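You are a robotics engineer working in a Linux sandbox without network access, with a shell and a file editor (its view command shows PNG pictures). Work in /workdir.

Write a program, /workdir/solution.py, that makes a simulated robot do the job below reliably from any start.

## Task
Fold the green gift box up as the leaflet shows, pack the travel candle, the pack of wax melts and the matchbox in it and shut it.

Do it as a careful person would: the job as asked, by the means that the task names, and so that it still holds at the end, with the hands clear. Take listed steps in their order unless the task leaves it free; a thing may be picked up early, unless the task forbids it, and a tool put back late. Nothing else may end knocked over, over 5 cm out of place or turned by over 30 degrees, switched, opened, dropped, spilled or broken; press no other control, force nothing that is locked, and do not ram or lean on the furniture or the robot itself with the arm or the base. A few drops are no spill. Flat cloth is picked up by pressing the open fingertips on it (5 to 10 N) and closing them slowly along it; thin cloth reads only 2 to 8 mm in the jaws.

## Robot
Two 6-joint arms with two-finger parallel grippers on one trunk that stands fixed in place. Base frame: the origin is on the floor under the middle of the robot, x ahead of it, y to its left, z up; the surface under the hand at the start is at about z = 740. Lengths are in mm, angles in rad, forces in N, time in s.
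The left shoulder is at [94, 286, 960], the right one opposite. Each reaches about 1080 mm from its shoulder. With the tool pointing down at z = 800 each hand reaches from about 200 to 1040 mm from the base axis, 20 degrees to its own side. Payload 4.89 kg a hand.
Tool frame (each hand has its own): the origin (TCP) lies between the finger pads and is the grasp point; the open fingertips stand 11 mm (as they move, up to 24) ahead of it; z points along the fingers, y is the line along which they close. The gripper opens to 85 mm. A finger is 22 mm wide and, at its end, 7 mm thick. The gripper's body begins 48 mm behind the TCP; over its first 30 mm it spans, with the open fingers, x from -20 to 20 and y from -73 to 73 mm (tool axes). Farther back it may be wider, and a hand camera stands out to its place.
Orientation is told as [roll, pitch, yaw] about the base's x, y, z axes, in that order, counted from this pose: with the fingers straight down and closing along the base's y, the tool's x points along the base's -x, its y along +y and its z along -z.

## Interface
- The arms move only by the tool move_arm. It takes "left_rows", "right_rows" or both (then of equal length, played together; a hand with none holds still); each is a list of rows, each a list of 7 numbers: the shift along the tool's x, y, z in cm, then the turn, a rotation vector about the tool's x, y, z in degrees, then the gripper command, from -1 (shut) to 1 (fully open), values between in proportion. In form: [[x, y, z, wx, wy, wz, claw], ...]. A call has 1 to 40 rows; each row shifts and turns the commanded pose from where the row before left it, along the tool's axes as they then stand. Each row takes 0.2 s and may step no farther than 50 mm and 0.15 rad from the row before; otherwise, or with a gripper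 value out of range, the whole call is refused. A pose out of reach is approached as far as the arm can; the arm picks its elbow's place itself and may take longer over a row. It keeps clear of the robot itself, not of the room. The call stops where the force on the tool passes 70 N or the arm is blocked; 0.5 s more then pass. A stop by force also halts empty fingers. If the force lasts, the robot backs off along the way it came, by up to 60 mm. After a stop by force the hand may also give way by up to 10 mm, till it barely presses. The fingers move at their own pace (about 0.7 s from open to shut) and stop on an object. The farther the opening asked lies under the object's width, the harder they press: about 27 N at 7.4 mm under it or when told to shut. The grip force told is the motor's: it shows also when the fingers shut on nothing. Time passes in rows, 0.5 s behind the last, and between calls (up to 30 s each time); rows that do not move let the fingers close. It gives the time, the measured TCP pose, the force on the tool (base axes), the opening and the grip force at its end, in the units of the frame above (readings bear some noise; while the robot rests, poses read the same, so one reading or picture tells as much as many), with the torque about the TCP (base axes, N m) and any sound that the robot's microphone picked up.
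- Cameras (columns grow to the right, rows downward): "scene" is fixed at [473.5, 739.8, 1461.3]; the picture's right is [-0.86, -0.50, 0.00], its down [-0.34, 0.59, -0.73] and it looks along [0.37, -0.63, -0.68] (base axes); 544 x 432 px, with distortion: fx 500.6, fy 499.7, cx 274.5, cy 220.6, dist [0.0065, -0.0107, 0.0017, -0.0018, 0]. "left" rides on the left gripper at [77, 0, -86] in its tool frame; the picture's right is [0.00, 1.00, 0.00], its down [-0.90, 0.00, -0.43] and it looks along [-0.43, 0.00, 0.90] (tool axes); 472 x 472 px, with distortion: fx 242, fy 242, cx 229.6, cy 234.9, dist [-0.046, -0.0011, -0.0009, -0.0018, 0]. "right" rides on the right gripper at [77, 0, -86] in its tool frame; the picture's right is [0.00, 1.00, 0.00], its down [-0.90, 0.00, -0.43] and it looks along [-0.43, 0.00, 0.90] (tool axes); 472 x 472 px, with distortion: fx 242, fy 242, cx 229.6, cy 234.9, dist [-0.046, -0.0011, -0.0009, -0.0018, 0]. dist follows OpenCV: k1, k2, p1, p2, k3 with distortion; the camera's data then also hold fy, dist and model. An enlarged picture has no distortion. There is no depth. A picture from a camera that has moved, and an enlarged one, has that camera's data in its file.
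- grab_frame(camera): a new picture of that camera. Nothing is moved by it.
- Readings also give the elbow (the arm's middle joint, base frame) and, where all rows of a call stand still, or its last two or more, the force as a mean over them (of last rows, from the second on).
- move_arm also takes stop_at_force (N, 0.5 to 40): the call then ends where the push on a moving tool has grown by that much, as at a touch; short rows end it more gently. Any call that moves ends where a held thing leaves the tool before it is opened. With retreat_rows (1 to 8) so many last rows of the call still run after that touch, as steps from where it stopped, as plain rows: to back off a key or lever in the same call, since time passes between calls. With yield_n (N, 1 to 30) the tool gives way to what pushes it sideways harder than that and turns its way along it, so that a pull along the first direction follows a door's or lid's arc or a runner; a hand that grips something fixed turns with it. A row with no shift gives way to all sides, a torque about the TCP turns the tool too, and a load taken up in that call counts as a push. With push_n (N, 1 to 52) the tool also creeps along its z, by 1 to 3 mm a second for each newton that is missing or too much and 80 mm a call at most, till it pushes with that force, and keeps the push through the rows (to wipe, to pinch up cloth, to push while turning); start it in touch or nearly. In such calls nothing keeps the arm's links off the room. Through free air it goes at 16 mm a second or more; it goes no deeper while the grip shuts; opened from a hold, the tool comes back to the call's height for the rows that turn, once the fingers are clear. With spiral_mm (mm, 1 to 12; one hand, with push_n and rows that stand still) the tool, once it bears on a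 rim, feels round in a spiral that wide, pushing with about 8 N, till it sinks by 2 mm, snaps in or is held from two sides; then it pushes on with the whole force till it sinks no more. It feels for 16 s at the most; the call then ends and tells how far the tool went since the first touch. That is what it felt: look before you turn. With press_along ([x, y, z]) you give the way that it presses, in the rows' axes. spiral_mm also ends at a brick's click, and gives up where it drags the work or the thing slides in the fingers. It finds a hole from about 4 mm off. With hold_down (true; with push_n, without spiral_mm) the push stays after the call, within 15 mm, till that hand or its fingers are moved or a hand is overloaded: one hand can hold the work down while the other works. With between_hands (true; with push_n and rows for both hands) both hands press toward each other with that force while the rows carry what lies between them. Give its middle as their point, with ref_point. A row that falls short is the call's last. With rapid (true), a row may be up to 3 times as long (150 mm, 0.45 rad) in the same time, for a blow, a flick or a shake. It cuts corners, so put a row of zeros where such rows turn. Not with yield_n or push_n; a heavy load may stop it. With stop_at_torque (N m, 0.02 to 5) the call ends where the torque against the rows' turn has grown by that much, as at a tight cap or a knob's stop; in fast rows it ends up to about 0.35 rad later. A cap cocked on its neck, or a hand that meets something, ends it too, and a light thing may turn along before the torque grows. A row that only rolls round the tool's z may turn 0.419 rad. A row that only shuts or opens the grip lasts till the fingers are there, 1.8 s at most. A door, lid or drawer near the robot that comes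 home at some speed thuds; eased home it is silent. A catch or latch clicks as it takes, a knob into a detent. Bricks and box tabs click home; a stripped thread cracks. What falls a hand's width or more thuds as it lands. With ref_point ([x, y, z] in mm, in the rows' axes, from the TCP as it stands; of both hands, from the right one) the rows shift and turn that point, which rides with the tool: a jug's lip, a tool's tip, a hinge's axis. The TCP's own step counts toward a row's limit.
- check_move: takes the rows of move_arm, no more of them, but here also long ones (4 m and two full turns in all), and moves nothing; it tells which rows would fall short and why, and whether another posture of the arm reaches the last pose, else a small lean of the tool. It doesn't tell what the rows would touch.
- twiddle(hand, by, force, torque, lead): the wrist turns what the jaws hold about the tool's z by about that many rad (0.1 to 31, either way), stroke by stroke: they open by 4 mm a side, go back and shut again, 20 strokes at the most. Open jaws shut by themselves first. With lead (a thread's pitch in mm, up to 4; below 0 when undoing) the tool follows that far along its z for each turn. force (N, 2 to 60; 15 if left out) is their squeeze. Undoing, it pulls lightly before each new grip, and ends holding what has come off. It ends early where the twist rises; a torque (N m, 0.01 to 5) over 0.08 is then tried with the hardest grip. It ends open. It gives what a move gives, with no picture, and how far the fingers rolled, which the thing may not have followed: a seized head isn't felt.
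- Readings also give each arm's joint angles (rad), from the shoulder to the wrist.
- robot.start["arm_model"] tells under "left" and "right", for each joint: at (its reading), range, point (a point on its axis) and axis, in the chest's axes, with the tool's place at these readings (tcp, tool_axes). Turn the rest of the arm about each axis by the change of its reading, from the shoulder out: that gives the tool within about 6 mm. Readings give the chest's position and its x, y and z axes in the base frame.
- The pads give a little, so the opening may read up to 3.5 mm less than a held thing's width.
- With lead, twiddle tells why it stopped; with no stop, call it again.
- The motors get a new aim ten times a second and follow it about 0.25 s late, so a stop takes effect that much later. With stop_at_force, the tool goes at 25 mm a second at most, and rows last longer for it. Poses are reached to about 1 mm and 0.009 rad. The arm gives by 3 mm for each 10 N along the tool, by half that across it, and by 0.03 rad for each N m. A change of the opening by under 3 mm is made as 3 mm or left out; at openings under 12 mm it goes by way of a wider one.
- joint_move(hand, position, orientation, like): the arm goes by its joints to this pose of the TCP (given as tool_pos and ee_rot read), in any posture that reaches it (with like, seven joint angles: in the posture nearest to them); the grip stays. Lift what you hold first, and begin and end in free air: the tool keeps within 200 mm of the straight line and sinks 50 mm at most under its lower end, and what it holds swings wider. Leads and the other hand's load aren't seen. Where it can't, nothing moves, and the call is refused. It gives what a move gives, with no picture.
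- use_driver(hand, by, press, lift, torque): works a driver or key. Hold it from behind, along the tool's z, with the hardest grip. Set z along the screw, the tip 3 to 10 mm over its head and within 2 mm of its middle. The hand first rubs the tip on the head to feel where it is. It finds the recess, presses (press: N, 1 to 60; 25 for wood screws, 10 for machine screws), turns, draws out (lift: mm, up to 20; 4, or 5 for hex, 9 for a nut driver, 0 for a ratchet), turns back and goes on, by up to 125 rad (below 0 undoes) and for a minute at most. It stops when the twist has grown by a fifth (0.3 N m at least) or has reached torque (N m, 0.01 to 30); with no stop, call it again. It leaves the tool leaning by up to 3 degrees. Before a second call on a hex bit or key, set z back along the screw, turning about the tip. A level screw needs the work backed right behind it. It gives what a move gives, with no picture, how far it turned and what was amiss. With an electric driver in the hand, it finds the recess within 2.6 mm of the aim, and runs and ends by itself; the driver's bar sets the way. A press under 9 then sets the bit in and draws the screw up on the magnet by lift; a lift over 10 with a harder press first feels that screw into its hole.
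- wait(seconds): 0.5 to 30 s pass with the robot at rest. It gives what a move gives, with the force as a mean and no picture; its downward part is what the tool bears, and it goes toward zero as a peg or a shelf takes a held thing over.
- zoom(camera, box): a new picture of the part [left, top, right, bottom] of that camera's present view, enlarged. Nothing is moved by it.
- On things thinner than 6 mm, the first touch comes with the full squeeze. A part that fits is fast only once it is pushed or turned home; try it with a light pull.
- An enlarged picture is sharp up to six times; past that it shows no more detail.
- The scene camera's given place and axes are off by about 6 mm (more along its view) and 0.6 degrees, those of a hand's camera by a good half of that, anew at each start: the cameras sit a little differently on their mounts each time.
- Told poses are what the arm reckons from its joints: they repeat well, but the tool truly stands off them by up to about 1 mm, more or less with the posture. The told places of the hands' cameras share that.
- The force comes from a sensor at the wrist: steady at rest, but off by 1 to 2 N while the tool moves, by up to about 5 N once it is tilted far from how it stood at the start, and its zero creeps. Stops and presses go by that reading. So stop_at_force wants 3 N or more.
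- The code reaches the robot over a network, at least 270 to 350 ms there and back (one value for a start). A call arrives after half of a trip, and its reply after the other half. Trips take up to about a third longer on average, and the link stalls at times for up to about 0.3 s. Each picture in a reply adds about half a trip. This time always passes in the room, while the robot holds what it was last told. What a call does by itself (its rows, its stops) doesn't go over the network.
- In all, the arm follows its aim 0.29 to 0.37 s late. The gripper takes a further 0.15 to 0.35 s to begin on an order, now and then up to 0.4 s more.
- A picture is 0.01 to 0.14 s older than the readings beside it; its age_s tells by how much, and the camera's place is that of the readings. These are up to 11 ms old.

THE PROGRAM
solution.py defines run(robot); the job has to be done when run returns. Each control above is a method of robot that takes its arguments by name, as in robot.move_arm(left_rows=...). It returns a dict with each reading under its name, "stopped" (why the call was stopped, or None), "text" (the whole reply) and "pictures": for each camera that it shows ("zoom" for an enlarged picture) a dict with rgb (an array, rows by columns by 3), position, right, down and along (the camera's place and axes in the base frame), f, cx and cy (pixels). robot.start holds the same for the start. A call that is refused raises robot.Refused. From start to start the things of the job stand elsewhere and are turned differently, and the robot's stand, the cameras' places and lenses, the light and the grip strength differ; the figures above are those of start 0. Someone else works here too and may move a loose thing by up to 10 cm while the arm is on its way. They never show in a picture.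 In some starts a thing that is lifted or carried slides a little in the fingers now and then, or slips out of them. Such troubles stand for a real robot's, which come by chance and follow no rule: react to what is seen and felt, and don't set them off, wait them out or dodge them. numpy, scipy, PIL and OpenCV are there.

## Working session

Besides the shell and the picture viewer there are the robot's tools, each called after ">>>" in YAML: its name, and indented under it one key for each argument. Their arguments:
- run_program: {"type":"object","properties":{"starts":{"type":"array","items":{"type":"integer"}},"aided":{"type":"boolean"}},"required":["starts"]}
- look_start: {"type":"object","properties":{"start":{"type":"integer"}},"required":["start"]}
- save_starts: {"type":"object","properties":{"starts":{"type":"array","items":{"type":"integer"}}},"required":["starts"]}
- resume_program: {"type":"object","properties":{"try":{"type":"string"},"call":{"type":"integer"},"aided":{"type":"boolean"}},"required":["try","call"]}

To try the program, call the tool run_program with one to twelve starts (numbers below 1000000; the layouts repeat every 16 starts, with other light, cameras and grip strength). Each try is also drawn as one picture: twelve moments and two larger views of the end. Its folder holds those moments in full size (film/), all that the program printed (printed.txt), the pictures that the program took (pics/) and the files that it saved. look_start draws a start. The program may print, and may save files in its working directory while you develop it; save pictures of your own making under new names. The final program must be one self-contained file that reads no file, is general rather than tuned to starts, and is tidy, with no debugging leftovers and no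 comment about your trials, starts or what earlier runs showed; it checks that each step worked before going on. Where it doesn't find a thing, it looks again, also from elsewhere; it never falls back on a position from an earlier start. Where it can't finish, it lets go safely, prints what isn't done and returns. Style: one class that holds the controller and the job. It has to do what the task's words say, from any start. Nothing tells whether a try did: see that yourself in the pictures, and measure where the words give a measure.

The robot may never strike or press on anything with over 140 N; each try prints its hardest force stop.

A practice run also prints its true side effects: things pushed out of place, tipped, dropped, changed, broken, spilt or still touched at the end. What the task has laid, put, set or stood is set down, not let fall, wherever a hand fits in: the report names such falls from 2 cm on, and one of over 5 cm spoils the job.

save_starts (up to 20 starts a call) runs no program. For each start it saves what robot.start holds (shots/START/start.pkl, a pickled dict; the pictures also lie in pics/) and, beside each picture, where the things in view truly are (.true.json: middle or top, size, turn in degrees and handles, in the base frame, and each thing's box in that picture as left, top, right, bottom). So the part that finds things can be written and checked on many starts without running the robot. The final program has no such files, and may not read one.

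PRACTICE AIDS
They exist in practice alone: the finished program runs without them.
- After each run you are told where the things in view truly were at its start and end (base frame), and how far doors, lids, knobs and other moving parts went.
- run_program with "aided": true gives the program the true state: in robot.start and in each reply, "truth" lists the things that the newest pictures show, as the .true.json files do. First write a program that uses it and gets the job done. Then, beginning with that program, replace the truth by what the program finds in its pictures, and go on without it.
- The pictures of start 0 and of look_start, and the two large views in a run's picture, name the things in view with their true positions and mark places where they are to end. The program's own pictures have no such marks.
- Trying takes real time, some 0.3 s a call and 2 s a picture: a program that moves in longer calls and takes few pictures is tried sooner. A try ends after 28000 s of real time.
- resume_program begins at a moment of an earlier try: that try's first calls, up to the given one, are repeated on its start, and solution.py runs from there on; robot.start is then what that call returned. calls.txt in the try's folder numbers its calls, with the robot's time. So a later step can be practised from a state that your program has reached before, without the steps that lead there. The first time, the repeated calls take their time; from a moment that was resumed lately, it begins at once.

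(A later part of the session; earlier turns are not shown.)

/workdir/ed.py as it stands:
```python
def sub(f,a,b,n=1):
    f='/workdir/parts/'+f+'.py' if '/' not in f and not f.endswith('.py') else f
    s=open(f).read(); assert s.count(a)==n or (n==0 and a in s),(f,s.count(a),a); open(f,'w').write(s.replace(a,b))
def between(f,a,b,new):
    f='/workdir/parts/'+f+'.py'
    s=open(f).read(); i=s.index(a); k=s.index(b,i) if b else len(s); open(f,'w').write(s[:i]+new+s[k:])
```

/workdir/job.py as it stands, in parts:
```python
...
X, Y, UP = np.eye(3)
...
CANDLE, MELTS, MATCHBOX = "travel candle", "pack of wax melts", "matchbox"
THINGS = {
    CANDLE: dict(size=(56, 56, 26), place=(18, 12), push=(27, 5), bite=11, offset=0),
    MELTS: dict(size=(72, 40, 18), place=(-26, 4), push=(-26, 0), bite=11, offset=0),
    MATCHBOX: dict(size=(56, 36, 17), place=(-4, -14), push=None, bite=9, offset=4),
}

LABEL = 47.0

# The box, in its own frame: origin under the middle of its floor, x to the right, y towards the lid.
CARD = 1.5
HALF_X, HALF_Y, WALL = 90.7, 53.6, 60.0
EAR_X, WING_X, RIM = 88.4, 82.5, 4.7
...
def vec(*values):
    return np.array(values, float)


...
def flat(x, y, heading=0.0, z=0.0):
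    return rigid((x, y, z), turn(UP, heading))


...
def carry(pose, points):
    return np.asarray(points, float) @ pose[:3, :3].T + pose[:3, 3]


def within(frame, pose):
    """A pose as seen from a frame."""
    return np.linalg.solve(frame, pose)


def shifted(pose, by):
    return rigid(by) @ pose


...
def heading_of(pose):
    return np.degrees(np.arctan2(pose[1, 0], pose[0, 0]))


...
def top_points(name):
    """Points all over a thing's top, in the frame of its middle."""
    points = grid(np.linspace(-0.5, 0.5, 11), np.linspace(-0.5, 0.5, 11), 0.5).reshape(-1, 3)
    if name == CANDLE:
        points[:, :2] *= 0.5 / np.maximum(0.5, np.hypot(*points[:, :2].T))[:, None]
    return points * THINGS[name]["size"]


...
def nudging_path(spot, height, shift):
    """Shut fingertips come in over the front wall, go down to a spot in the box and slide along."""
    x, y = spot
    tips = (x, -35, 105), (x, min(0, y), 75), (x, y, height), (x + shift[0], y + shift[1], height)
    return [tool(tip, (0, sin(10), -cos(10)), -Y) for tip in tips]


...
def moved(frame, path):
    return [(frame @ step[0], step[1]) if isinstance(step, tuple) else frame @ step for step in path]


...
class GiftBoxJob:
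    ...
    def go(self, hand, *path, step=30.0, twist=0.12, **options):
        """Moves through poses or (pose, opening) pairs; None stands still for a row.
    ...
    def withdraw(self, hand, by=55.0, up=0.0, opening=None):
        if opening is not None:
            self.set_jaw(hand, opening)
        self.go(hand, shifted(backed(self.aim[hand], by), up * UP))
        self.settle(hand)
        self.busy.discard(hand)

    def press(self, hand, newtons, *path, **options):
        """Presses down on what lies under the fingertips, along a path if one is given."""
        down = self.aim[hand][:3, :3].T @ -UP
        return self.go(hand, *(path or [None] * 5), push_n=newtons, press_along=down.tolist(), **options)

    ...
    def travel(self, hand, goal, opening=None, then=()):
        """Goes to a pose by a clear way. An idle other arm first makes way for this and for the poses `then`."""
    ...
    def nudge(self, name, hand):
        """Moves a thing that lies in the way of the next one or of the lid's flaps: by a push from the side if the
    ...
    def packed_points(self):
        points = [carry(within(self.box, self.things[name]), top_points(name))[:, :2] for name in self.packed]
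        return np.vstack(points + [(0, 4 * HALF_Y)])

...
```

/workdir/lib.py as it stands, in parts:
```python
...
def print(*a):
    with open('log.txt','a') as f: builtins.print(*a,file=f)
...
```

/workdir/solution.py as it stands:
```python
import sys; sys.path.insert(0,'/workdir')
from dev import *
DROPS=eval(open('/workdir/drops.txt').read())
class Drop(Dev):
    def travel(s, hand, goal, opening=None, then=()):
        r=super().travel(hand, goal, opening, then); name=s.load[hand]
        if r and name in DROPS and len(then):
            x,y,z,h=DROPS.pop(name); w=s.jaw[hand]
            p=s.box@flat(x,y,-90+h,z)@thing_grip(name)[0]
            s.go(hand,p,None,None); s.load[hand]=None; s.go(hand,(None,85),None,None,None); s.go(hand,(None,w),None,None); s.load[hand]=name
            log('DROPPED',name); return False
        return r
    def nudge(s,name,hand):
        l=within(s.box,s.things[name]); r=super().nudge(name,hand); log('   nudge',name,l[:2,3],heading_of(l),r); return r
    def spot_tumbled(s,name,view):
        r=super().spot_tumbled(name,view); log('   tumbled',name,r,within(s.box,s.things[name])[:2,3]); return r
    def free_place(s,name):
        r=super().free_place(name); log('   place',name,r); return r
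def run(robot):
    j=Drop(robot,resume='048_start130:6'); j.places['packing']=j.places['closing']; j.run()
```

```bash
cd /workdir && cat parts/d_see.py
```

```text
    # ------------------------------------------------------------------ seeing

    def view(self, camera, picture=None):
        """A picture, with how much redder and bluer than green, and how bright, each pixel is. The arms are
        blacked out."""
        picture = picture or self.robot.grab_frame(camera=camera)["pictures"][camera]
        light = np.log(cv2.GaussianBlur(picture["rgb"].astype(np.float32), (0, 0), 0.7) + 8)
        colour = np.dstack([light[..., 0] - light[..., 1], light[..., 2] - light[..., 1], np.exp(light.max(2))])
        view = dict(picture, camera=camera, colour=colour, told=camera_pose(picture))
        around = np.array([(cos(a) * cos(b), sin(a) * cos(b), sin(b)) for a in range(0, 360, 45) for b in (-60, 0, 60)])
        for hand in HANDS:
            for ball in self.arm(hand)[0, :FIRST_HAND_BALL if hand == camera else FIRST_FINGER_BALL]:
                shell = ball[:3] + around * (ball[3] * 1.15 + 4)
                if carry(np.linalg.inv(view["told"]), shell)[:, 2].min() > 15:
                    cv2.fillConvexPoly(colour, cv2.convexHull(np.int32(self.project(view, shell))), (0, 0, 0))
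        return view

    def close_up(self, camera, target, radius):
        """An enlarged view of what lies within `radius` of the target."""
        picture = self.first_pictures[camera]
        told = camera_pose(picture) if camera == "scene" else self.pose(camera) @ self.on_hand[camera]
        middle = self.project(dict(picture, camera=camera, told=told), target)
        half, size = picture["f"] * radius / np.linalg.norm(target - told[:3, 3]), vec(*picture["rgb"].shape[1::-1])
        half = np.minimum(half, size / 2)
        middle = np.clip(middle, half, size - half)
        box = [int(edge) for edge in np.r_[middle - half, middle + half]]
        return self.view(camera, self.robot.zoom(camera=camera, box=box)["pictures"]["zoom"])

    def look(self, hand, target, radius, way, distance, camera=(0, 0, 0)):
        """A close-up of the target from about `distance` away in the direction `way`, if it can be with the camera on
        the hand's side `camera`; None if the hand gets nowhere near."""
        ways = np.array([unit(way)] + [(cos(a) * cos(up), sin(a) * cos(up), sin(up))
                                       for up in (25, 38, 51, 64, 77) for a in range(0, 360, 20 + 20 * (up > 70))])
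        poses, costs = [], []
        for towards, share in itertools.product(ways[ways @ ways[0] > 0.4], (1, 0.8, 1.3)):
            aimed = tool((0, 0, 0), -towards, X + 0.1 * Y)[:3, :3]
            for roll in range(0, 360, 30):
                axes = aimed @ turn(UP, roll)
                poses.append(rigid(target + towards * distance * share - axes @ HAND_CAMERA, axes))
                costs.append(5 * np.linalg.norm(towards - ways[0]) + 4 * abs(share - 1) - 3 * axes[:, 0] @ camera)
        joints = solve_arm(hand, poses)
        costs = np.where(joints[:, 2] > 0.4, costs + abs(joints - self.joints(hand)) @ LEVERS / 700, np.inf)
        near, beside, tries = self.loose_points(), self.arm(OTHER[hand]), 0
        for k in np.argsort(costs)[:min(400, np.isfinite(costs).sum())]:
            arm = place_arm(hand, joints[k], self.jaw[hand])[1]
            sight = as_balls(np.linspace(carry(poses[k], HAND_CAMERA), target, 8)[:-2], 20)
            hindered = OTHER[hand] in self.busy and min(room_between(arm, beside) - 25, room_between(beside, sight)) < 0
            if self.room(arm, near) > 30 and not hindered and tries < 4:
                try:
                    self.travel(hand, poses[k])
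                except RuntimeError:
                    tries += 1
                    continue
                self.make_way(OTHER[hand], sight + (0, 0, 0, 40))
                return self.close_up(hand, target, radius)
        return None

    def eye(self, view):
        return view["told"] @ self.mount[view["camera"]]

    def project(self, view, points):
        local = carry(np.linalg.inv(self.eye(view)), points)
        x, y = (local[..., k] / np.maximum(local[..., 2], 1e-3) for k in (0, 1))
        x, y = np.clip(x, -1.6, 1.6), np.clip(y, -1.6, 1.6)
        k1, k2, p1, p2, k3 = view.get("dist", np.zeros(5))
        r2 = x * x + y * y
        gain = 1 + r2 * (k1 + r2 * (k2 + r2 * k3))
        x, y = x * gain + 2 * p1 * x * y + p2 * (r2 + 2 * x * x), y * gain + p1 * (r2 + 2 * y * y) + 2 * p2 * x * y
        return np.stack([view["cx"] + view["f"] * x, view["cy"] + view.get("fy", view["f"]) * y], axis=-1)

    @staticmethod
    def sample(view, pixels):
        return cv2.remap(view["colour"], pixels.astype(np.float32), None, cv2.INTER_LINEAR)

    def colours(self, view, points):
        return self.sample(view, self.project(view, points))

    def find_table(self, views):
        """Sets the table's frame (x along the near edge, y away from the robot) and its ends."""
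        points = grid(np.arange(0, 1500, 5.0), np.arange(-1300, 1300, 5.0), TABLE_Z)
        seen = [self.colours(view, points) for view in views]
        wood = np.any([cv2.morphologyEx(np.uint8(is_wood(c)), cv2.MORPH_OPEN, disc(3)) for c in seen], axis=0)
        card = np.any([is_card(c) for c in seen], axis=0)
        count, labels, stats, _ = cv2.connectedComponentsWithStats(
            cv2.morphologyEx(np.uint8(wood | card), cv2.MORPH_CLOSE, disc(4)))
        if count < 2 or stats[1:, cv2.CC_STAT_AREA].max() < 4000:
            return False
        top = (labels == 1 + stats[1:, cv2.CC_STAT_AREA].argmax()) & (cv2.morphologyEx(np.uint8(wood), cv2.MORPH_CLOSE, disc(4)) > 0)
        floor = np.any([c[..., 2] > 30 for c in seen], axis=0) & ~card & ~top
        rim = points[top & (cv2.erode(np.uint8(top), disc(1)) == 0) & (cv2.dilate(np.uint8(floor), disc(1)) > 0)]
        best = 0
        for heading in np.arange(-160, -20, 0.5):
            inward = flat(0, 0, heading)[:3, 1]
            depth = rim @ inward
            near = np.percentile(points[top][::7] @ inward, 1)
            for offset in np.arange(near - 30, near + 30, 3):
                on_edge = abs(depth - offset) < 6
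                if on_edge.sum() > best:
                    best, edge = on_edge.sum(), rim[on_edge, :2]
        if best < 50:
            return False
        dx, dy, x, y = cv2.fitLine(np.float32(edge), cv2.DIST_HUBER, 0, 0.01, 0.01).ravel()
        self.table = flat(x, y, np.degrees(np.arctan2(dy, dx)) + 180 * (dy > 0), TABLE_Z)
        self.ends = np.percentile(carry(np.linalg.inv(self.table), points[top])[:, 0], [0.3, 99.7])
        return True

    def find_edge(self, view):
        """Sets the table's frame more exactly, by a view of its near edge from above."""
        xs, ys = np.arange(*self.ends, 4.0), np.arange(-50, 50.0)
        colour = self.colours(view, carry(self.table, grid(xs, ys)))
        wood = np.float32(is_wood(colour))
        floor = (1 - wood) * ~is_card(colour) * (colour[..., 2] > 25)
        step = cv2.blur(wood, (1, 13))[13:] * cv2.blur(floor, (1, 13))[:-13]
        seen = step.max(0) > 0.7
        if seen.sum() < 40:
            return False
        edge = np.c_[xs, ys[step.argmax(0)] + 6.5][seen]
        dx, dy, x, y = cv2.fitLine(np.float32(edge), cv2.DIST_HUBER, 0, 0.01, 0.01).ravel()
        self.table = self.table @ flat(0, y - x * dy / dx, np.degrees(np.arctan(dy / dx)))
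        return True

    def find_clutter(self, views):
        """Notes where anything but the card and the three things stands on the table. Its far strip is left alone."""
        cells = grid(np.arange(self.ends[0] + 40, self.ends[1] - 40, 5.0), np.arange(60, 550, 5.0))
        points = carry(self.table, cells)
        seen = [self.colours(view, points) for view in views]
        free = [is_wood(c) for c in seen] + [np.linalg.norm(points - pose[:3, 3], axis=2) < 65 for pose in self.things.values()]
        free.append(cKDTree(self.loose_points()).query(points)[0] < 30)
        taken = np.any([c[..., 2] > 30 for c in seen], axis=0) & ~np.any(free, axis=0)
        taken = cv2.morphologyEx(np.uint8(taken), cv2.MORPH_OPEN, disc(3)) > 0
        self.clutter = cKDTree(np.vstack([cells[taken], cells[-1]])[:, :2])

    def find_blank(self, views):
        """The rough pose of the flat blank, or None."""
        xs, ys = np.arange(0, 1500, 6.0), np.arange(-1200, 1200, 6.0)
        seen = [self.colours(view, grid(xs, ys, TABLE_Z + CARD)) for view in views]
        votes = np.float32(np.where(np.any([is_wood(c) for c in seen], axis=0), -1,
                                    np.any([is_card(c) for c in seen], axis=0)))
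        best, pose = 0.55, None
        for heading in range(0, 360, 4):
            shape = np.zeros((101, 101), np.float32)
            for name in PANELS:
                cv2.fillPoly(shape, [np.int32(np.round(carry(flat(300, 300, heading), outline_of(name))[:, :2] / 6))], 1)
            _, score, _, (column, row) = cv2.minMaxLoc(cv2.filter2D(votes, -1, shape / shape.sum(),
                                                                    borderType=cv2.BORDER_CONSTANT))
            if score > best:
                best, pose = score, flat(xs[column], ys[row], heading, TABLE_Z)
        return pose

    def silhouette(self, view, box, angles, scale=1.0):
        shape = np.zeros(np.int32(scale * vec(*view["colour"].shape[:2])), np.uint8)
        for name in PANELS:
            corners = self.project(view, carry(box @ folded(name, angles), outline_of(name)))
            cv2.fillPoly(shape, [np.int32(corners * scale * 8)], 1, shift=3)
        return shape

    def search_box(self, views, creases):
        """Shifts, turns and bends the model until it covers the green in the views best. Returns pose and angles."""
        def unpack(values):
            bent = {name: self.angles.get(name, 0.0) + change for name, change in zip(creases, values[3:])}
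            return self.box @ flat(*values[:3]), {**self.angles, **bent}

        def cover(values):
            total = sum((vote * self.silhouette(view, *unpack(values), 0.3)).sum() for view, vote in zip(views, votes))
            return total / green - 1e-4 * abs(values).sum()

        votes = [cv2.resize(np.float32(np.where(is_card(view["colour"]), 1, -1.0 * (view["colour"][..., 2] > 32))),
                            self.silhouette(view, self.box, {}, 0.3).shape[::-1], interpolation=cv2.INTER_AREA)
                 for view in views]
        green = sum(np.maximum(vote, 0).sum() for vote in votes) + 1
        values = np.zeros(3 + len(creases))
        best = cover(values)
        for step in (4, 40, 40, 16, 16, 16, 6, 6):
            for change in np.diag([1, 1, 0.4] + [1] * len(creases)) * step:
                for trial in (values + change, values - change):
                    score = cover(trial)
                    if score > best:
                        best, values = score, trial
        return unpack(values)

    def outline_matches(self, view, box, angles, reach):
        """Pairs the card's outline, as the model has it, with green edges up to `reach` pixels away. Gives the
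        matched points' indices, edge pixels and outward normals, and how many points were in plain view."""
        frames = {name: box @ folded(name, angles) for name in PANELS}
        shape = self.silhouette(view, box, angles)
        pixels, ahead = (self.project(view, np.vstack([carry(frames[name], points + step * ways)
                                                       for name, (points, ways) in EDGES.items()])) for step in (0, 1))
        normals = unit((ahead - pixels)[:, ::-1] * (1, -1) + 1e-9)
        sides = np.float32(pixels[:, None] + normals[:, None] * vec(-5, -2.5, 2.5, 5)[:, None])
        covered = cv2.remap(shape, sides, None, cv2.INTER_NEAREST) > 0
        index = np.flatnonzero((covered == (1, 1, 0, 0)).all(1) | (covered == (0, 0, 1, 1)).all(1))
        if len(index) == 0:
            return index, pixels[index], normals[index], 0
        pixels, normals = pixels[index], normals[index] * np.where(covered[index, :1], 1, -1)
        steps = np.arange(-reach - 3, reach + 3.1, 0.5)
        colour = self.sample(view, pixels[:, None] + normals[:, None] * steps[:, None])
        card, lit = is_card(colour), colour[..., 2] > 32
        green = np.clip(0.1 - colour[..., 0], 0, 0.5)
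        fall = green[:, :-12] + green[:, 3:-9] - green[:, 9:-3] - green[:, 12:]
        fall *= card[:, :-12] & ~card[:, 12:] & lit[:, 12:]
        at = (fall * (1 - 0.4 * abs(steps[6:-6]) / reach)).argmax(1)
        rows = np.arange(len(index))[:, None]
        found = fall[rows[:, 0], at] > 0.3
        slope = np.maximum(0, -np.diff(green[rows, at[:, None] + np.arange(13)])) ** 2 + 1e-9
        offset = steps[at] + slope @ (np.arange(12) / 2 + 0.25) / slope.sum(1)
        middle = len(steps) // 2
        plain = (lit | card)[:, middle - 6] & lit[:, middle + 6]
        return index[found], (pixels + normals * offset[:, None])[found], normals[found], plain.sum()

    def fit_box(self, views, box, angles, creases, cameras):
        """Fits the box's pose, the named creases and the named cameras' mounts to the card's outline in the views.
        Returns the pose, the angles and the share of the outline that agrees."""
        def unpack(values):
            for camera, error in zip(cameras, values[4 + len(creases):].reshape(-1, 6)):
                self.mount[camera] = rigid(error[:3], cv2.Rodrigues(np.radians(error[3:]))[0])
            bent = {name: angles.get(name, 0.0) + change for name, change in zip(creases, values[4:])}
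            return box @ flat(*values[:3]), {**angles, **bent}

        def misses(values):
            pose, bent = unpack(values)
            points = np.vstack([carry(pose @ folded(name, bent), EDGES[name][0]) for name in PANELS])
            return np.concatenate([dot(self.project(view, points[index]) - pixels, normals) + values[3]
                                   for view, (index, pixels, normals, _) in zip(views, matches)])

        def cost(values):
            miss = misses(values)
            return np.r_[np.sign(miss) * scale * np.sqrt(np.log1p((miss / scale) ** 2)), 2 * values / spread]

        spread = np.r_[60, 60, 20, 0.5, [12] * len(creases), np.tile([3, 3, 3, 0.35, 0.35, 0.35], len(cameras))]
        values = np.zeros(len(spread))
        for reach in (20, 10, 6, 4):
            matches, scale = [self.outline_matches(view, *unpack(values), reach) for view in views], reach / 4
            values = least_squares(cost, values, max_nfev=15).x
        agree = np.sum(abs(misses(values)) < 2.5) / max(60, sum(match[3] for match in matches))
        return *unpack(values), agree

    def locate_box(self, *vantages, creases=()):
        """Measures the box's pose and the named creases. A vantage is a hand, the direction in the box's frame that
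        it looks from, and optionally the side for its camera. Where the views don't agree with the model, the hands
        look again from farther away."""
        points = card_points(self.angles)
        middle = (points.min(0) + points.max(0)) / 2
        radius = np.linalg.norm(points - middle, axis=1).max() + 20
        for farther, swing, enough in ((1, 0, 0.65), (1.35, 35, 0.6), (1.35, -35, 0.55), (1, 0, 0.5)):
            target, axes, views = carry(self.box, middle), self.box[:3, :3] @ turn(UP, swing), []
            for hand, way, *camera in vantages:
                views.append(self.look(hand, target, radius * farther, axes @ way, (200 + 0.75 * radius) * farther,
                                       *(axes @ side for side in camera)))
            views = [view for view in views if view] + [self.close_up("scene", target, radius * farther + 40)]
            if farther > 1 and self.angles.get("back", 0) < 10:
                blank = self.find_blank(views)
                self.box = self.box if blank is None else blank
            mounts, cameras = dict(self.mount), [] if self.calibrated else sorted({view["camera"] for view in views})
            box, angles, agree = self.fit_box(views, *self.search_box(views, creases), creases, cameras)
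            if agree > enough:
                self.note_box(box)
                self.angles = angles
                return views
            self.mount = mounts
        raise RuntimeError("the box cannot be made out")

    def note_box(self, box):
        """What is packed moves with the box."""
        self.things.update({name: box @ within(self.box, self.things[name]) for name in self.packed})
        self.box = box

    def spot_thing(self, name, view, near=None):
        """The pose of a thing's middle, x along its length, and how well it shows; or None."""
        height = THINGS[name]["size"][2]
        cell = 2.0 if near is None else 1.0
        if near is None:
            points = carry(self.table, grid(np.arange(*self.ends, cell), np.arange(-20, 640, cell), height))
        else:
            points = grid(*(np.arange(-170, 170, cell) + near[k, 3] for k in (0, 1)), TABLE_Z + height)
        colour = self.colours(view, points)
        for shade in (0,) if near is None else (0, 0.1, 0.2):
            mask = cv2.morphologyEx(np.uint8(is_thing(name, colour, shade)), cv2.MORPH_CLOSE, disc(5 / cell))
            mask = cv2.morphologyEx(mask, cv2.MORPH_OPEN, disc(4 / cell))
            finds = [self.match_patch(name, view, np.float32(points[rim[:, 0, 1], rim[:, 0, 0], :2]), cell)
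                     for rim in cv2.findContours(mask, cv2.RETR_EXTERNAL, cv2.CHAIN_APPROX_NONE)[0]]
            if any(finds):
                return max(filter(None, finds), key=lambda find: find[1])
        return None

    def match_patch(self, name, view, rim, cell):
        """Takes a patch of the right colour for the thing's top. Gives the pose and how well it fits, or None."""
        length, width, height = THINGS[name]["size"]
        (x, y), sides, heading = cv2.minAreaRect(rim)
        pose = flat(x, y, heading + 90 * (sides[0] < sides[1]), TABLE_Z + height / 2)
        eye = within(pose, self.eye(view))[:3, 3]
        if name == CANDLE:
            ring = self.colours(view, carry(pose, [[(27 * cos(a), 27 * sin(a), height / 2) for a in range(0, 360, 10)]]))
            if np.mean(ring[..., 1] < -0.35) < 0.5:
                return None
            expected, flank, filled = (LABEL, LABEL), np.zeros(2), np.pi / 4
        else:
            # The sides that face the camera widen the patch.
            expected, flank, filled = (length, width), height * abs(eye[:2]) / eye[2], 1.0
        excess = vec(max(sides), min(sides)) + cell - expected
        extra = np.clip(excess, 0, flank)
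        miss = abs(excess - extra).max()
        if miss > 8 or cv2.contourArea(rim) < 0.75 * filled * sides[0] * sides[1]:
            return None
        return pose @ flat(*(-np.sign(eye[:2]) * extra / 2)), 1 / np.linalg.norm(eye) / (4 + miss)

    def spot_things(self, names, views, near=None):
        """Updates the named things' poses from their best view. Returns whether all were seen."""
        seen = 0
        for name in names:
            finds = [find for find in (self.spot_thing(name, view, near) for view in views if view) if find]
            if finds:
                pose, before = max(finds, key=lambda find: find[1])[0], self.things.get(name, np.eye(4))
                turned = 0 if name == CANDLE else wrap(2 * (heading_of(pose) - heading_of(before))) / 2
                self.things[name], seen = rigid(pose[:3, 3], before[:3, :3] @ turn(UP, turned)), seen + 1
        return seen == len(names)

    def spot_tumbled(self, name, view):
        """Takes a patch in the box that is neither card nor a packed thing for a thing that has not landed flat."""
        cells = grid(np.arange(-78, 79, 2.0), np.arange(-44, 45, 2.0), 20)
        colour = self.colours(view, carry(self.box, cells))
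        patch = ~is_card(colour) & (colour[..., 2] > 40) & (cKDTree(self.packed_points()).query(cells[..., :2])[0] > 10)
        patch = cv2.morphologyEx(np.uint8(patch), cv2.MORPH_OPEN, disc(2)) > 0
        if patch.sum() < 100:
            return False
        (x, y), sides, heading = cv2.minAreaRect(np.float32(cells[patch, :2]))
        self.things[name] = self.box @ flat(x, y, heading + 90 * (sides[0] < sides[1]), 20)
        return True

    def roam(self):
        """Views of the whole table from the free hands, from one place after another."""
        middle = self.ends.mean()
        for offset, depth, distance in ((260, 230, 520), (100, 330, 420), (420, 300, 420), (250, 100, 380)):
            for hand in HANDS:
                target = carry(self.table, (middle + SIDE[hand] * offset, depth, 0))
                for looker in (hand, OTHER[hand]):
                    view = looker not in self.busy and self.look(
                        looker, target, distance, self.table[:3, :3] @ (0, -0.45, 1), distance, -0.3 * self.table[:3, 1])
                    if view:
                        yield view
                        break
```

```bash
cd /workdir && cat ed.py && python3 - <<'E'
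from ed import *
between('f_things','    def nudge(self, name, hand):','    def packed_points(self):','''    def nudge(self, name, hand):
        """Moves a thing that lies in the way of the next one or of the lid's flaps. The smooth tin slides under a
        light press; the others are pushed from the side if the fingers fit in there. Returns whether it was tried."""
        thing, lying = THINGS[name], within(self.box, self.things[name])
        at, outline = lying[:2, 3], carry(lying, top_points(name))[:, :2]
        extent = abs(outline - at).max(0)
        goal = np.clip(np.add(thing["place"], thing["push"]) if thing["push"] else at, extent - (73, 43), (73, 50) - extent)
        shift, side, y = goal - at, np.sign(goal - at)[0], np.clip(at[1], -20, 14)
        if abs(shift[0]) < 8 and (name != CANDLE or abs(shift[1]) < 25):
            return False
        if name == CANDLE:
            path = nudging_path((at[0], y), CARD + thing["size"][2] + 7, shift)
        else:
            beside = vec(side * (np.min(side * outline[abs(outline[:, 1] - y) < 12, 0], initial=HALF_X) - 18), y)
            if abs(beside[0]) > 55 or (abs(self.packed_points() - beside) < (15, 13)).all(1).any():
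                return False
            path = nudging_path(beside, 8, (shift[0] + 5 * side, 0))
        path = moved(self.box, path)
        self.travel(hand, path[0], 0, then=path)
        self.go(hand, path[1], step=15)
        clear = self.go(hand, path[2], step=4, stop_at_force=4)
        if clear and name == CANDLE:
            self.press(hand, 4)
            self.press(hand, 4, shifted(path[3], (self.aim[hand] - path[3])[2, 3] * UP), step=5)
        elif clear:
            self.go(hand, path[3], step=4, stop_at_force=6)
            self.go(hand, shifted(self.aim[hand], -6 * side * self.box[:3, 0]))
        self.withdraw(hand, 85)
        return clear

''')
E
cat > build <<'E'
#!/bin/bash
cd /workdir; python3 - <<'P'
import glob,re
t=''.join(open(f).read() for f in sorted(glob.glob('parts/*.py')))
t=re.sub(r'\n{3,}(?=    \S)','\n\n',t)
t=re.sub(r'\n{4,}','\n\n\n',t)
open('job.py','w').write(t)
P
E
./build; grep -n "def nudge" -A34 job.py; grep -n -B3 "# -----" job.py; python3 -m pyflakes job.py 2>&1 | head; awk 'length>135' job.py | wc -l
```

```text
def sub(f,a,b,n=1):
    f='/workdir/parts/'+f+'.py' if '/' not in f and not f.endswith('.py') else f
    s=open(f).read(); assert s.count(a)==n or (n==0 and a in s),(f,s.count(a),a); open(f,'w').write(s.replace(a,b))
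def between(f,a,b,new):
    f='/workdir/parts/'+f+'.py'
    s=open(f).read(); i=s.index(a); k=s.index(b,i) if b else len(s); open(f,'w').write(s[:i]+new+s[k:])
1443:    def nudge(self, name, hand):
1444-        """Moves a thing that lies in the way of the next one or of the lid's flaps. The smooth tin slides under a
1445-        light press; the others are pushed from the side if the fingers fit in there. Returns whether it was tried."""
1446-        thing, lying = THINGS[name], within(self.box, self.things[name])
1447-        at, outline = lying[:2, 3], carry(lying, top_points(name))[:, :2]
1448-        extent = abs(outline - at).max(0)
1449-        goal = np.clip(np.add(thing["place"], thing["push"]) if thing["push"] else at, extent - (73, 43), (73, 50) - extent)
1450-        shift, side, y = goal - at, np.sign(goal - at)[0], np.clip(at[1], -20, 14)
1451-        if abs(shift[0]) < 8 and (name != CANDLE or abs(shift[1]) < 25):
1452-            return False
1453-        if name == CANDLE:
1454-            path = nudging_path((at[0], y), CARD + thing["size"][2] + 7, shift)
1455-        else:
1456-            beside = vec(side * (np.min(side * outline[abs(outline[:, 1] - y) < 12, 0], initial=HALF_X) - 18), y)
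1457-            if abs(beside[0]) > 55 or (abs(self.packed_points() - beside) < (15, 13)).all(1).any():
1458-                return False
1459-            path = nudging_path(beside, 8, (shift[0] + 5 * side, 0))
1460-        path = moved(self.box, path)
1461-        self.travel(hand, path[0], 0, then=path)
1462-        self.go(hand, path[1], step=15)
1463-        clear = self.go(hand, path[2], step=4, stop_at_force=4)
1464-        if clear and name == CANDLE:
1465-            self.press(hand, 4)
1466-            self.press(hand, 4, shifted(path[3], (self.aim[hand] - path[3])[2, 3] * UP), step=5)
1467-        elif clear:
1468-            self.go(hand, path[3], step=4, stop_at_force=6)
1469-            self.go(hand, shifted(self.aim[hand], -6 * side * self.box[:3, 0]))
1470-        self.withdraw(hand, 85)
1471-        return clear
1472-
1473-    def packed_points(self):
1474-        points = [carry(within(self.box, self.things[name]), top_points(name))[:, :2] for name in self.packed]
1475-        return np.vstack(points + [(0, 4 * HALF_Y)])
1476-
1477-    def free_place(self, name):
607-        self.things, self.packed, self.snags = {}, [], 0
608-        self.places, self.holder, self.closer, self.swing = {}, None, None, None
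609-
610:    # ------------------------------------------------------------------ moving
--
803-                    self.yielding.clear()
804-                    return
805-
806:    # ------------------------------------------------------------------ seeing
--
1144-                        yield view
1145-                        break
1146-
1147:    # ------------------------------------------------------------------ planning
--
1270-                points.append(balls[balls[:, 2] - balls[:, 3] < TABLE_Z + 35, :3])
1271-        return cKDTree(np.vstack(points)[:, :2])
1272-
1273:    # ------------------------------------------------------------------ handling the things
--
1496-        pose = self.pose(hand) @ np.linalg.inv(grip)
1497-        self.things[name] = flat(*pose[:2, 3], heading_of(pose), self.things[name][2, 3])
1498-
1499:    # ------------------------------------------------------------------ folding
--
1773-        self.withdraw(hand, 45)
1774-        return height
1775-
1776:    # ------------------------------------------------------------------ shutting
--
1842-                return self.withdraw(holder, 30, 30)
1843-        raise RuntimeError("the lid does not stay shut")
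1844-
1845:    # ------------------------------------------------------------------ the job
python3.13: No module named pyflakes
1
```

```bash
cd /workdir && cp job.py solution.py && cat fake.py | head -60 && cat dev_solution.py && awk 'length>135' job.py
```

```text
"""kinematic dry run without vision:  python3 fake.py starts..."""
import sys, os, pickle, json, time, traceback
from job import *
np.set_printoptions(precision=1, suppress=True, linewidth=200)
def where(skip=('call', 'send', 'go', '<module>', 'move_arm', 'follow','where')):
    fr = sys._getframe(1); names = []
    while fr: names.append(f'{fr.f_code.co_name}:{fr.f_lineno}'); fr = fr.f_back
    return [n for n in names if n.split(':')[0] not in skip][:4]
class Fake:
    class Refused(Exception): pass
    def __init__(s, n):
        s.start = pickle.load(open(f'/workdir/shots/{n}/start.pkl', 'rb')); s.T = {}
        for c in ('scene', 'left', 'right'):
            for t in json.load(open(f'/workdir/shots/{n}/pics/000_{c}.true.json'))['things']: s.T[t['name']] = t
        k = GiftBoxJob(s); s.cmd = {h: k.pose(h) for h in HANDS}; s.q = {h: k.joints(h) for h in HANDS}; s.op = dict(k.jaw); s.n = s.t = s.pics = 0
    def reply(s, text=''):
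        s.n += 1; s.t += .9
        r = dict(s.start, stopped=None, text=text)
        for h in HANDS:
            r[h+'_tool_pos'] = s.cmd[h][:3, 3].tolist(); r[h+'_ee_rot'] = Rotation.from_matrix(s.cmd[h][:3, :3]@TOOL_DOWN).as_euler('xyz').tolist()
            r[h+'_joint angles'] = np.insert(s.q[h], 2, 0).tolist(); r[h+'_opening'] = s.op[h]; r[h+'_grasp_force'] = 20
        return r
    def move_arm(s, **kw):
        rows = {h: kw[h+'_rows'] for h in HANDS if h+'_rows' in kw}; bad = {}; j = s.job
        for i in range(len(next(iter(rows.values())))):
            s.t += .2
            for h, R in rows.items():
                r = np.array(R[i]); assert np.linalg.norm(r[:3]) <= 5.0 and np.linalg.norm(r[3:6]) <= 8.59, r
                s.cmd[h] = s.cmd[h]@rigid(r[:3]*10, Rotation.from_rotvec(np.radians(r[3:6])).as_matrix()); s.op[h] = (r[6]+1)*42.5
                q = solve_arm(h, s.cmd[h])[0]
                if np.isnan(q).any(): bad.setdefault(h+' unreachable', (i, s.cmd[h][:3, 3].round(), s.q[h].round(2))); continue
                if np.abs(q-s.q[h]).max() > .6: bad.setdefault(h+' jump', (i, s.q[h].round(1), q.round(1)))
                s.q[h] = q
            B = {h: place_arm(h, s.q[h], s.op[h])[1] for h in HANDS}
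            for h in rows:
                c = j.room(B[h][:, :30])[0]
                if c < min(-2, bad.get(h+' room', (9,))[0]): bad[h+' room'] = (round(c), i)
                for name, p in j.things.items():
                    if name not in j.packed and name != j.load[h] and name != getattr(j, 'taking', None):
                        c = room_between(B[h], np.r_[p[:3, 3], 28])[0]
                        if c < min(0, bad.get(h+name, (9,))[0]): bad[h+name] = (round(c), i)
            d = min(room_between(B['left'][:, :34], B['right'][:, :30])[0], room_between(B['left'][:, :30], B['right'][:, :34])[0])
            if d < min(0, bad.get('arms', (99,))[0]): bad['arms'] = (round(d), i)
        if bad: print('  ', s.n+1, where(), bad)
        r = s.reply('heard: click, click' if 'push_n' in kw else '')
        if 'push_n' in kw:
            for h in rows: s.cmd[h][2, 3] -= 5
        return r
    def wait(s, seconds): s.t += seconds; return s.reply()
    def grab_frame(s, camera): s.pics += 1; return dict(s.reply(), pictures=s.start['pictures'])
    def zoom(s, camera, box): s.pics += 1; return dict(s.reply(), pictures={'zoom': s.start['pictures'][camera]})
class Dry(GiftBoxJob):
    def __init__(s, r):
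        super().__init__(r); r.job = s; s.v0 = [GiftBoxJob.view(s, c, p) for c, p in r.start['pictures'].items()]; s.done = set()
    def view(s, c, p=None): return s.v0[0]
    def once(s, k): return k not in s.done and not s.done.add(k)
    def find_table(s, v): return GiftBoxJob.find_table(s, s.v0) if s.once('t') else True
    def find_blank(s, v): t = s.robot.T['green gift box']; return flat(*t['centre'][:2], t['yaw'], TABLE_Z)
    def find_edge(s, v): return True
    def find_clutter(s, v):
import sys; sys.path.insert(0,'/workdir')
from dev import *
def run(robot): Dev(robot, cheat=False).run()
        return [*(self.table @ flat(*spot, heading) @ np.linalg.inv(middle) for heading in (heading_of(lying), 0)), self.places["edge"]]
```

```bash
cd /workdir && cat rfake.py; python3 -c "
import ast,sys
src=open('job.py').read(); t=ast.parse(src)
names=[n.name for n in ast.walk(t) if isinstance(n,ast.FunctionDef)]
import re
for n in names:
    c=len(re.findall(r'\b'+n+r'\b',src))
    if c<2: print('unused',n)
for n in t.body:
    if isinstance(n,ast.Assign):
        for x in ast.walk(n.targets[0]):
            if isinstance(x,ast.Name) and len(re.findall(r'\b'+x.id+r'\b',src))<2: print('unused const',x.id)
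"
```

```text
"""dry run on random layouts: python3 rfake.py first count"""
from fake import *
import io, contextlib
from multiprocessing import Pool
def one(seed):
    g=np.random.default_rng(seed); U=g.uniform
    kind=g.choice(5,p=[.55,.25,.12,.08,0]) if seed<1000 else seed//1000-1
    rob,base=[((U(120,270),U(-640,-570),90),0),((U(120,270),U(-640,-570),134),13),((U(650,780),U(-340,-270),134),8),((U(-80,120),U(-640,-570),90),0),((U(120,270),U(-640,-570),46),0)][kind]
    if base==0: base=int(g.choice([0,1,2,3,4,5,7,9,10,11,12,15]))
    f=Fake(base); tb=np.linalg.inv(flat(*rob)); tb[2,3]=TABLE_Z
    while 1:
        b=flat(U(-80,140),U(100,230),g.choice([U(-60,60),U(-180,180)])); P=carry(b,card_points({}))
        if P[:,1].min()>0 and P[:,1].max()<440: break
    put=lambda n,p: f.T.__setitem__(n,dict(centre=(tb@p)[:3,3],yaw=heading_of(tb@p)))
    put('green gift box',b); done=[]
    for n,xs in ((CANDLE,(-420,-120)),(MELTS,(150,440)),(MATCHBOX,(110,440))):
        for _ in range(999):
            p=flat(U(*xs),U(50,420),U(-180,180)); w=(tb@p)[:2,3]
            if np.linalg.norm(P[:,:2]-p[:2,3],axis=1).min()>45 and all(gap(p,q)>90 for q in done) and np.linalg.norm(w)<1120 and min(np.linalg.norm(w-(60,s*420)) for s in (-1,1))<1020: break
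        put(n,p); done.append(p)
    class R(Dry):
        def find_table(s,v): s.table,s.ends=tb,vec(-600,600); return True
    j=R(f); out=io.StringIO(); t=time.time()
    with contextlib.redirect_stdout(out):
        try:
            for what,step in j.steps(): step()
            j.stand_clear()
        except Exception as e: print('   FAIL',what,repr(e),[f'{x.name}:{x.lineno}' for x in traceback.extract_tb(e.__traceback__)][-3:])
    o=out.getvalue(); takes=o.count('take '); lines=[l for l in re.sub(r'   take \S+ \S+ lean \S+ \S+ True','',o).split('\n') if l.strip()]
    return f"{seed} k{kind} rob({rob[0]:.0f},{rob[1]:.0f}) takes {takes} calls {f.n} cpu {time.time()-t:.0f}"+''.join('\n'+l[:210] for l in lines[-3:]), bool(lines) or takes>7
if __name__=='__main__':
    seeds=range(int(sys.argv[1]),int(sys.argv[1])+int(sys.argv[2]))
    with Pool(os.cpu_count()) as p: res=p.map(one,seeds,1)
    for r,bad in res:
        if bad: print(r)
    print(sum(b for _,b in res),'of',len(res),'flagged')
unused __init__
unused const WALL
```

```bash
cd /workdir && python3 - <<'E'
from ed import *
sub('a_head','HALF_X, HALF_Y, WALL = 90.7, 53.6, 60.0','HALF_X, HALF_Y = 90.7, 53.6')
sub('a_head','''}

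LABEL = 47.0
''','''}
# The diameter of the white label on the candle's lid.
LABEL = 47.0
''')
sub('f_things','''        return [*(self.table @ flat(*spot, heading) @ np.linalg.inv(middle) for heading in (heading_of(lying), 0)), self.places["edge"]]''',
'''        turning = [self.table @ flat(*spot, heading) @ np.linalg.inv(middle) for heading in (heading_of(lying), 0)]
        return turning + [self.places["edge"]]''')
E
./build; cp job.py solution.py; timeout 500 python3 fake.py 3 8 13 2>&1 | tail -20
```

```text
== 3
   take candle left lean 10 w56 True   take melts right lean 28 w72 True   take melts left lean 10 w40 True   take matchbox right lean 0 w56 True   take matchbox left lean 10 w36 True   end left left 335 calls 58 pics 924 s; cpu 16
== 8
   take candle left lean 25 w56 True   take matchbox right lean 0 w56 True   take candle left lean 10 w56 True   take melts left lean 10 w40 True   take matchbox left lean 10 w36 True   end right left 314 calls 52 pics 876 s; cpu 13
== 13
   take candle right lean 0 w56 True   take matchbox right lean 0 w56 True   take candle right lean 10 w56 True   take melts right lean 10 w40 True   take matchbox right lean 10 w36 True   end right right 336 calls 58 pics 923 s; cpu 19
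```

>>> run_program:
  starts: [211,212,213,215,216,217,218,219,220,221,222,223]

```text
start 211: the program ran to its end; ended at 993 s after 343 calls; force stops 0; side effects: none; picture: runs/052_start211/film.png
truly, at the start (base frame, mm): green gift box middle [780.0, 157.0, 741.0], turned 42.0 degrees; travel candle middle [991.0, 484.0, 753.0], turned -35.0 degrees; green gift box inside top [777.0, 160.0, 742.0], turned 42.0 degrees; pack of wax melts middle [1047.0, -182.0, 749.0], turned 122.0 degrees; matchbox middle [910.0, -184.0, 748.0], turned 138.0 degrees; green gift box left inner wall middle [641.0, 34.0, 741.0], turned to 0.0 degrees (shut 90.0, open 0.0); green gift box tuck flap middle [617.0, 340.0, 741.0], turned to -0.0 degrees (shut 90.0, open 0.0); green gift box left wall top middle [665.0, 55.0, 741.0], turned to -0.0 degrees (shut 90.0, open 0.0); green gift box lid middle [670.0, 281.0, 741.0], turned to -0.0 degrees (shut 90.0, open 0.0); green gift box right lid wing middle [747.0, 351.0, 741.0], turned to 0.0 degrees (shut 90.0, open 0.0); green gift box left lid wing middle [590.0, 212.0, 741.0], turned to -0.0 degrees (shut 90.0, open 0.0); green gift box left front ear middle [750.0, 21.0, 741.0], turned to -0.0 degrees (shut 90.0, open 0.0); green gift box left outer wall middle [689.0, 76.0, 741.0], turned to -0.0 degrees (shut 90.0, open 0.0); green gift box back wall middle [724.0, 219.0, 741.0], turned to -0.0 degrees (shut 90.0, open 0.0); green gift box left back ear middle [642.0, 144.0, 741.0], turned to 0.0 degrees (shut 90.0, open 0.0); green gift box right back ear middle [809.0, 292.0, 741.0], turned to 0.0 degrees (shut 90.0, open 0.0)
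truly, at the end (base frame, mm): green gift box middle [747.0, 147.0, 741.0], turned -90.0 degrees; travel candle middle [763.0, 102.0, 755.0], turned -66.0 degrees; green gift box inside top [751.0, 147.0, 742.0], turned -90.0 degrees; pack of wax melts middle [754.0, 197.0, 751.0], turned -180.0 degrees; matchbox middle [735.0, 154.0, 750.0], turned 180.0 degrees; green gift box right wall top middle [747.0, 58.0, 801.0], turned to 88.8 degrees (shut 90.0, open 0.0); green gift box right front ear middle [717.0, 58.0, 770.0], turned to 89.6 degrees (shut 90.0, open 0.0); green gift box right outer wall middle [747.0, 56.0, 771.0], turned to 89.6 degrees (shut 90.0, open 0.0); green gift box right lid wing middle [747.0, 65.0, 777.0], turned to 91.6 degrees (shut 90.0, open 0.0); green gift box right inner wall middle [747.0, 61.0, 772.0], turned to 91.5 degrees (shut 90.0, open 0.0); green gift box right back ear middle [776.0, 58.0, 769.0], turned to 89.6 degrees (shut 90.0, open 0.0); green gift box lid middle [747.0, 147.0, 799.0], turned to 91.0 degrees (shut 90.0, open 0.0); green gift box front wall middle [693.0, 147.0, 771.0], turned to 89.3 degrees (shut 90.0, open 0.0); green gift box tuck flap middle [695.0, 147.0, 770.0], turned to 88.6 degrees (shut 90.0, open 0.0); green gift box back wall middle [800.0, 147.0, 771.0], turned to 91.1 degrees (shut 90.0, open 0.0); green gift box left wall top middle [747.0, 236.0, 801.0], turned to 88.8 degrees (shut 90.0, open 0.0)
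truly, parts that move: green gift box left inner wall turns from 90 (shut) to 0 (open) degrees: 0 at the start, 0 to 106.3 on the way, 91.3 at the end; green gift box tuck flap turns from 90 (shut) to 0 (open) degrees: -0 at the start, -0.3 to 121.1 on the way, 88.6 at the end; green gift box left wall top turns from 90 (shut) to 0 (open) degrees: -0 at the start, -0 to 102.2 on the way, 88.8 at the end; green gift box lid turns from 90 (shut) to 0 (open) degrees: -0 at the start, -16.8 to 91 on the way, 91 at the end; green gift box right lid wing turns from 90 (shut) to 0 (open) degrees: 0 at the start, 0 to 155.3 on the way, 91.6 at the end; green gift box left lid wing turns from 90 (shut) to 0 (open) degrees: -0 at the start, -0.4 to 154.9 on the way, 91.6 at the end; green gift box left front ear turns from 90 (shut) to 0 (open) degrees: -0 at the start, -3.9 to 154.8 on the way, 89.5 at the end; green gift box left outer wall turns from 90 (shut) to 0 (open) degrees: -0 at the start, -0.3 to 90.5 on the way, 89.6 at the end
The box is folded, packed and shut.

start 212: the program ran to its end; ended at 945 s after 336 calls; force stops 0; side effects: none; picture: runs/052_start212/film.png
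truly, at the start (base frame, mm): green gift box middle [759.0, 210.0, 741.0], turned -83.0 degrees; travel candle middle [677.0, 501.0, 753.0], turned 105.0 degrees; green gift box inside top [763.0, 210.0, 742.0], turned -83.0 degrees; pack of wax melts middle [948.0, -70.0, 749.0], turned 45.0 degrees; matchbox middle [711.0, -110.0, 748.0], turned 26.0 degrees; green gift box left inner wall middle [736.0, 393.0, 741.0], turned to 0.0 degrees (shut 90.0, open 0.0); green gift box left wall top middle [740.0, 362.0, 741.0], turned to 0.0 degrees (shut 90.0, open 0.0); green gift box left front ear middle [664.0, 311.0, 741.0], turned to -0.0 degrees (shut 90.0, open 0.0); green gift box left outer wall middle [744.0, 330.0, 741.0], turned to -0.0 degrees (shut 90.0, open 0.0); green gift box left back ear middle [826.0, 331.0, 741.0], turned to 0.0 degrees (shut 90.0, open 0.0); green gift box front wall middle [676.0, 200.0, 741.0], turned to 0.0 degrees (shut 90.0, open 0.0); green gift box back wall middle [842.0, 220.0, 741.0], turned to -0.0 degrees (shut 90.0, open 0.0); green gift box left lid wing middle [912.0, 334.0, 741.0], turned to 0.0 degrees (shut 90.0, open 0.0); green gift box right front ear middle [691.0, 89.0, 741.0], turned to -0.0 degrees (shut 90.0, open 0.0); green gift box right inner wall middle [781.0, 26.0, 741.0], turned to 0.0 degrees (shut 90.0, open 0.0); green gift box lid middle [923.0, 230.0, 741.0], turned to -0.0 degrees (shut 90.0, open 0.0)
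truly, at the end (base frame, mm): green gift box middle [697.0, 217.0, 741.0], turned -90.0 degrees; travel candle middle [713.0, 172.0, 755.0], turned 77.0 degrees; green gift box inside top [701.0, 217.0, 742.0], turned -90.0 degrees; pack of wax melts middle [703.0, 271.0, 751.0], turned -3.0 degrees; green gift box right wall top middle [697.0, 128.0, 801.0], turned to 89.2 degrees (shut 90.0, open 0.0); green gift box right front ear middle [667.0, 129.0, 770.0], turned to 89.8 degrees (shut 90.0, open 0.0); green gift box right outer wall middle [697.0, 126.0, 771.0], turned to 89.6 degrees (shut 90.0, open 0.0); green gift box right lid wing middle [697.0, 135.0, 777.0], turned to 90.6 degrees (shut 90.0, open 0.0); green gift box right inner wall middle [697.0, 131.0, 772.0], turned to 91.1 degrees (shut 90.0, open 0.0); green gift box right back ear middle [726.0, 129.0, 769.0], turned to 89.8 degrees (shut 90.0, open 0.0); green gift box lid middle [697.0, 217.0, 799.0], turned to 91.1 degrees (shut 90.0, open 0.0); green gift box front wall middle [643.0, 217.0, 771.0], turned to 89.3 degrees (shut 90.0, open 0.0); green gift box tuck flap middle [645.0, 217.0, 770.0], turned to 88.5 degrees (shut 90.0, open 0.0); green gift box left wall top middle [697.0, 306.0, 801.0], turned to 88.7 degrees (shut 90.0, open 0.0); green gift box back wall middle [750.0, 217.0, 771.0], turned to 91.0 degrees (shut 90.0, open 0.0); green gift box left back ear middle [727.0, 306.0, 769.0], turned to 89.5 degrees (shut 90.0, open 0.0)
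truly, parts that move: green gift box left inner wall turns from 90 (shut) to 0 (open) degrees: 0 at the start, 0 to 106.3 on the way, 91.4 at the end; green gift box left wall top turns from 90 (shut) to 0 (open) degrees: 0 at the start, 0 to 100.9 on the way, 88.7 at the end; green gift box left front ear turns from 90 (shut) to 0 (open) degrees: -0 at the start, -4.1 to 154.6 on the way, 89.5 at the end; green gift box left outer wall turns from 90 (shut) to 0 (open) degrees: -0 at the start, -0.8 to 90.4 on the way, 89.6 at the end; green gift box left back ear turns from 90 (shut) to 0 (open) degrees: 0 at the start, 0 to 160.7 on the way, 89.5 at the end; green gift box front wall turns from 90 (shut) to 0 (open) degrees: 0 at the start, -16 to 141.3 on the way, 89.3 at the end; green gift box back wall turns from 90 (shut) to 0 (open) degrees: -0 at the start, -0.5 to 138.4 on the way, 91 at the end; green gift box left lid wing turns from 90 (shut) to 0 (open) degrees: 0 at the start, 0 to 155.4 on the way, 91.7 at the end
The box is folded, packed and shut.

start 213: the program ran to its end; ended at 909 s after 323 calls; force stops 0; side effects: none; picture: runs/052_start213/film.png
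truly, at the start (base frame, mm): green gift box middle [749.0, 281.0, 741.0], turned -94.0 degrees; travel candle middle [907.0, 508.0, 753.0], turned 93.0 degrees; green gift box inside top [753.0, 280.0, 742.0], turned -94.0 degrees; pack of wax melts middle [716.0, -69.0, 749.0], turned -159.0 degrees; matchbox middle [705.0, -183.0, 748.0], turned 72.0 degrees; green gift box front wall middle [666.0, 286.0, 741.0], turned to 0.0 degrees (shut 90.0, open 0.0); green gift box left front ear middle [675.0, 398.0, 741.0], turned to -0.0 degrees (shut 90.0, open 0.0); green gift box right inner wall middle [736.0, 96.0, 741.0], turned to 0.0 degrees (shut 90.0, open 0.0); green gift box right front ear middle [660.0, 175.0, 741.0], turned to -0.0 degrees (shut 90.0, open 0.0); green gift box right wall top middle [739.0, 128.0, 741.0], turned to 0.0 degrees (shut 90.0, open 0.0); green gift box left outer wall middle [757.0, 401.0, 741.0], turned to -0.0 degrees (shut 90.0, open 0.0); green gift box right outer wall middle [741.0, 160.0, 741.0], turned to -0.0 degrees (shut 90.0, open 0.0); green gift box left wall top middle [759.0, 434.0, 741.0], turned to 0.0 degrees (shut 90.0, open 0.0); green gift box left inner wall middle [761.0, 465.0, 741.0], turned to 0.0 degrees (shut 90.0, open 0.0); green gift box right back ear middle [823.0, 164.0, 741.0], turned to 0.0 degrees (shut 90.0, open 0.0); green gift box back wall middle [832.0, 275.0, 741.0], turned to -0.0 degrees (shut 90.0, open 0.0)
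truly, at the end (base frame, mm): green gift box middle [687.0, 218.0, 741.0], turned -89.0 degrees; travel candle middle [704.0, 173.0, 755.0], turned 92.0 degrees; green gift box inside top [691.0, 218.0, 742.0], turned -89.0 degrees; pack of wax melts middle [695.0, 272.0, 751.0], turned 172.0 degrees; matchbox middle [676.0, 227.0, 750.0], turned -178.0 degrees; green gift box right wall top middle [689.0, 129.0, 801.0], turned to 89.0 degrees (shut 90.0, open 0.0); green gift box right front ear middle [658.0, 129.0, 770.0], turned to 89.8 degrees (shut 90.0, open 0.0); green gift box right outer wall middle [689.0, 127.0, 771.0], turned to 89.6 degrees (shut 90.0, open 0.0); green gift box right lid wing middle [688.0, 135.0, 777.0], turned to 89.0 degrees (shut 90.0, open 0.0); green gift box right inner wall middle [689.0, 131.0, 772.0], turned to 91.3 degrees (shut 90.0, open 0.0); green gift box right back ear middle [718.0, 130.0, 769.0], turned to 89.8 degrees (shut 90.0, open 0.0); green gift box lid middle [687.0, 218.0, 799.0], turned to 91.1 degrees (shut 90.0, open 0.0); green gift box front wall middle [633.0, 216.0, 771.0], turned to 89.4 degrees (shut 90.0, open 0.0); green gift box tuck flap middle [635.0, 217.0, 770.0], turned to 88.5 degrees (shut 90.0, open 0.0); green gift box back wall middle [740.0, 219.0, 771.0], turned to 91.0 degrees (shut 90.0, open 0.0); green gift box left wall top middle [684.0, 307.0, 801.0], turned to 88.9 degrees (shut 90.0, open 0.0)
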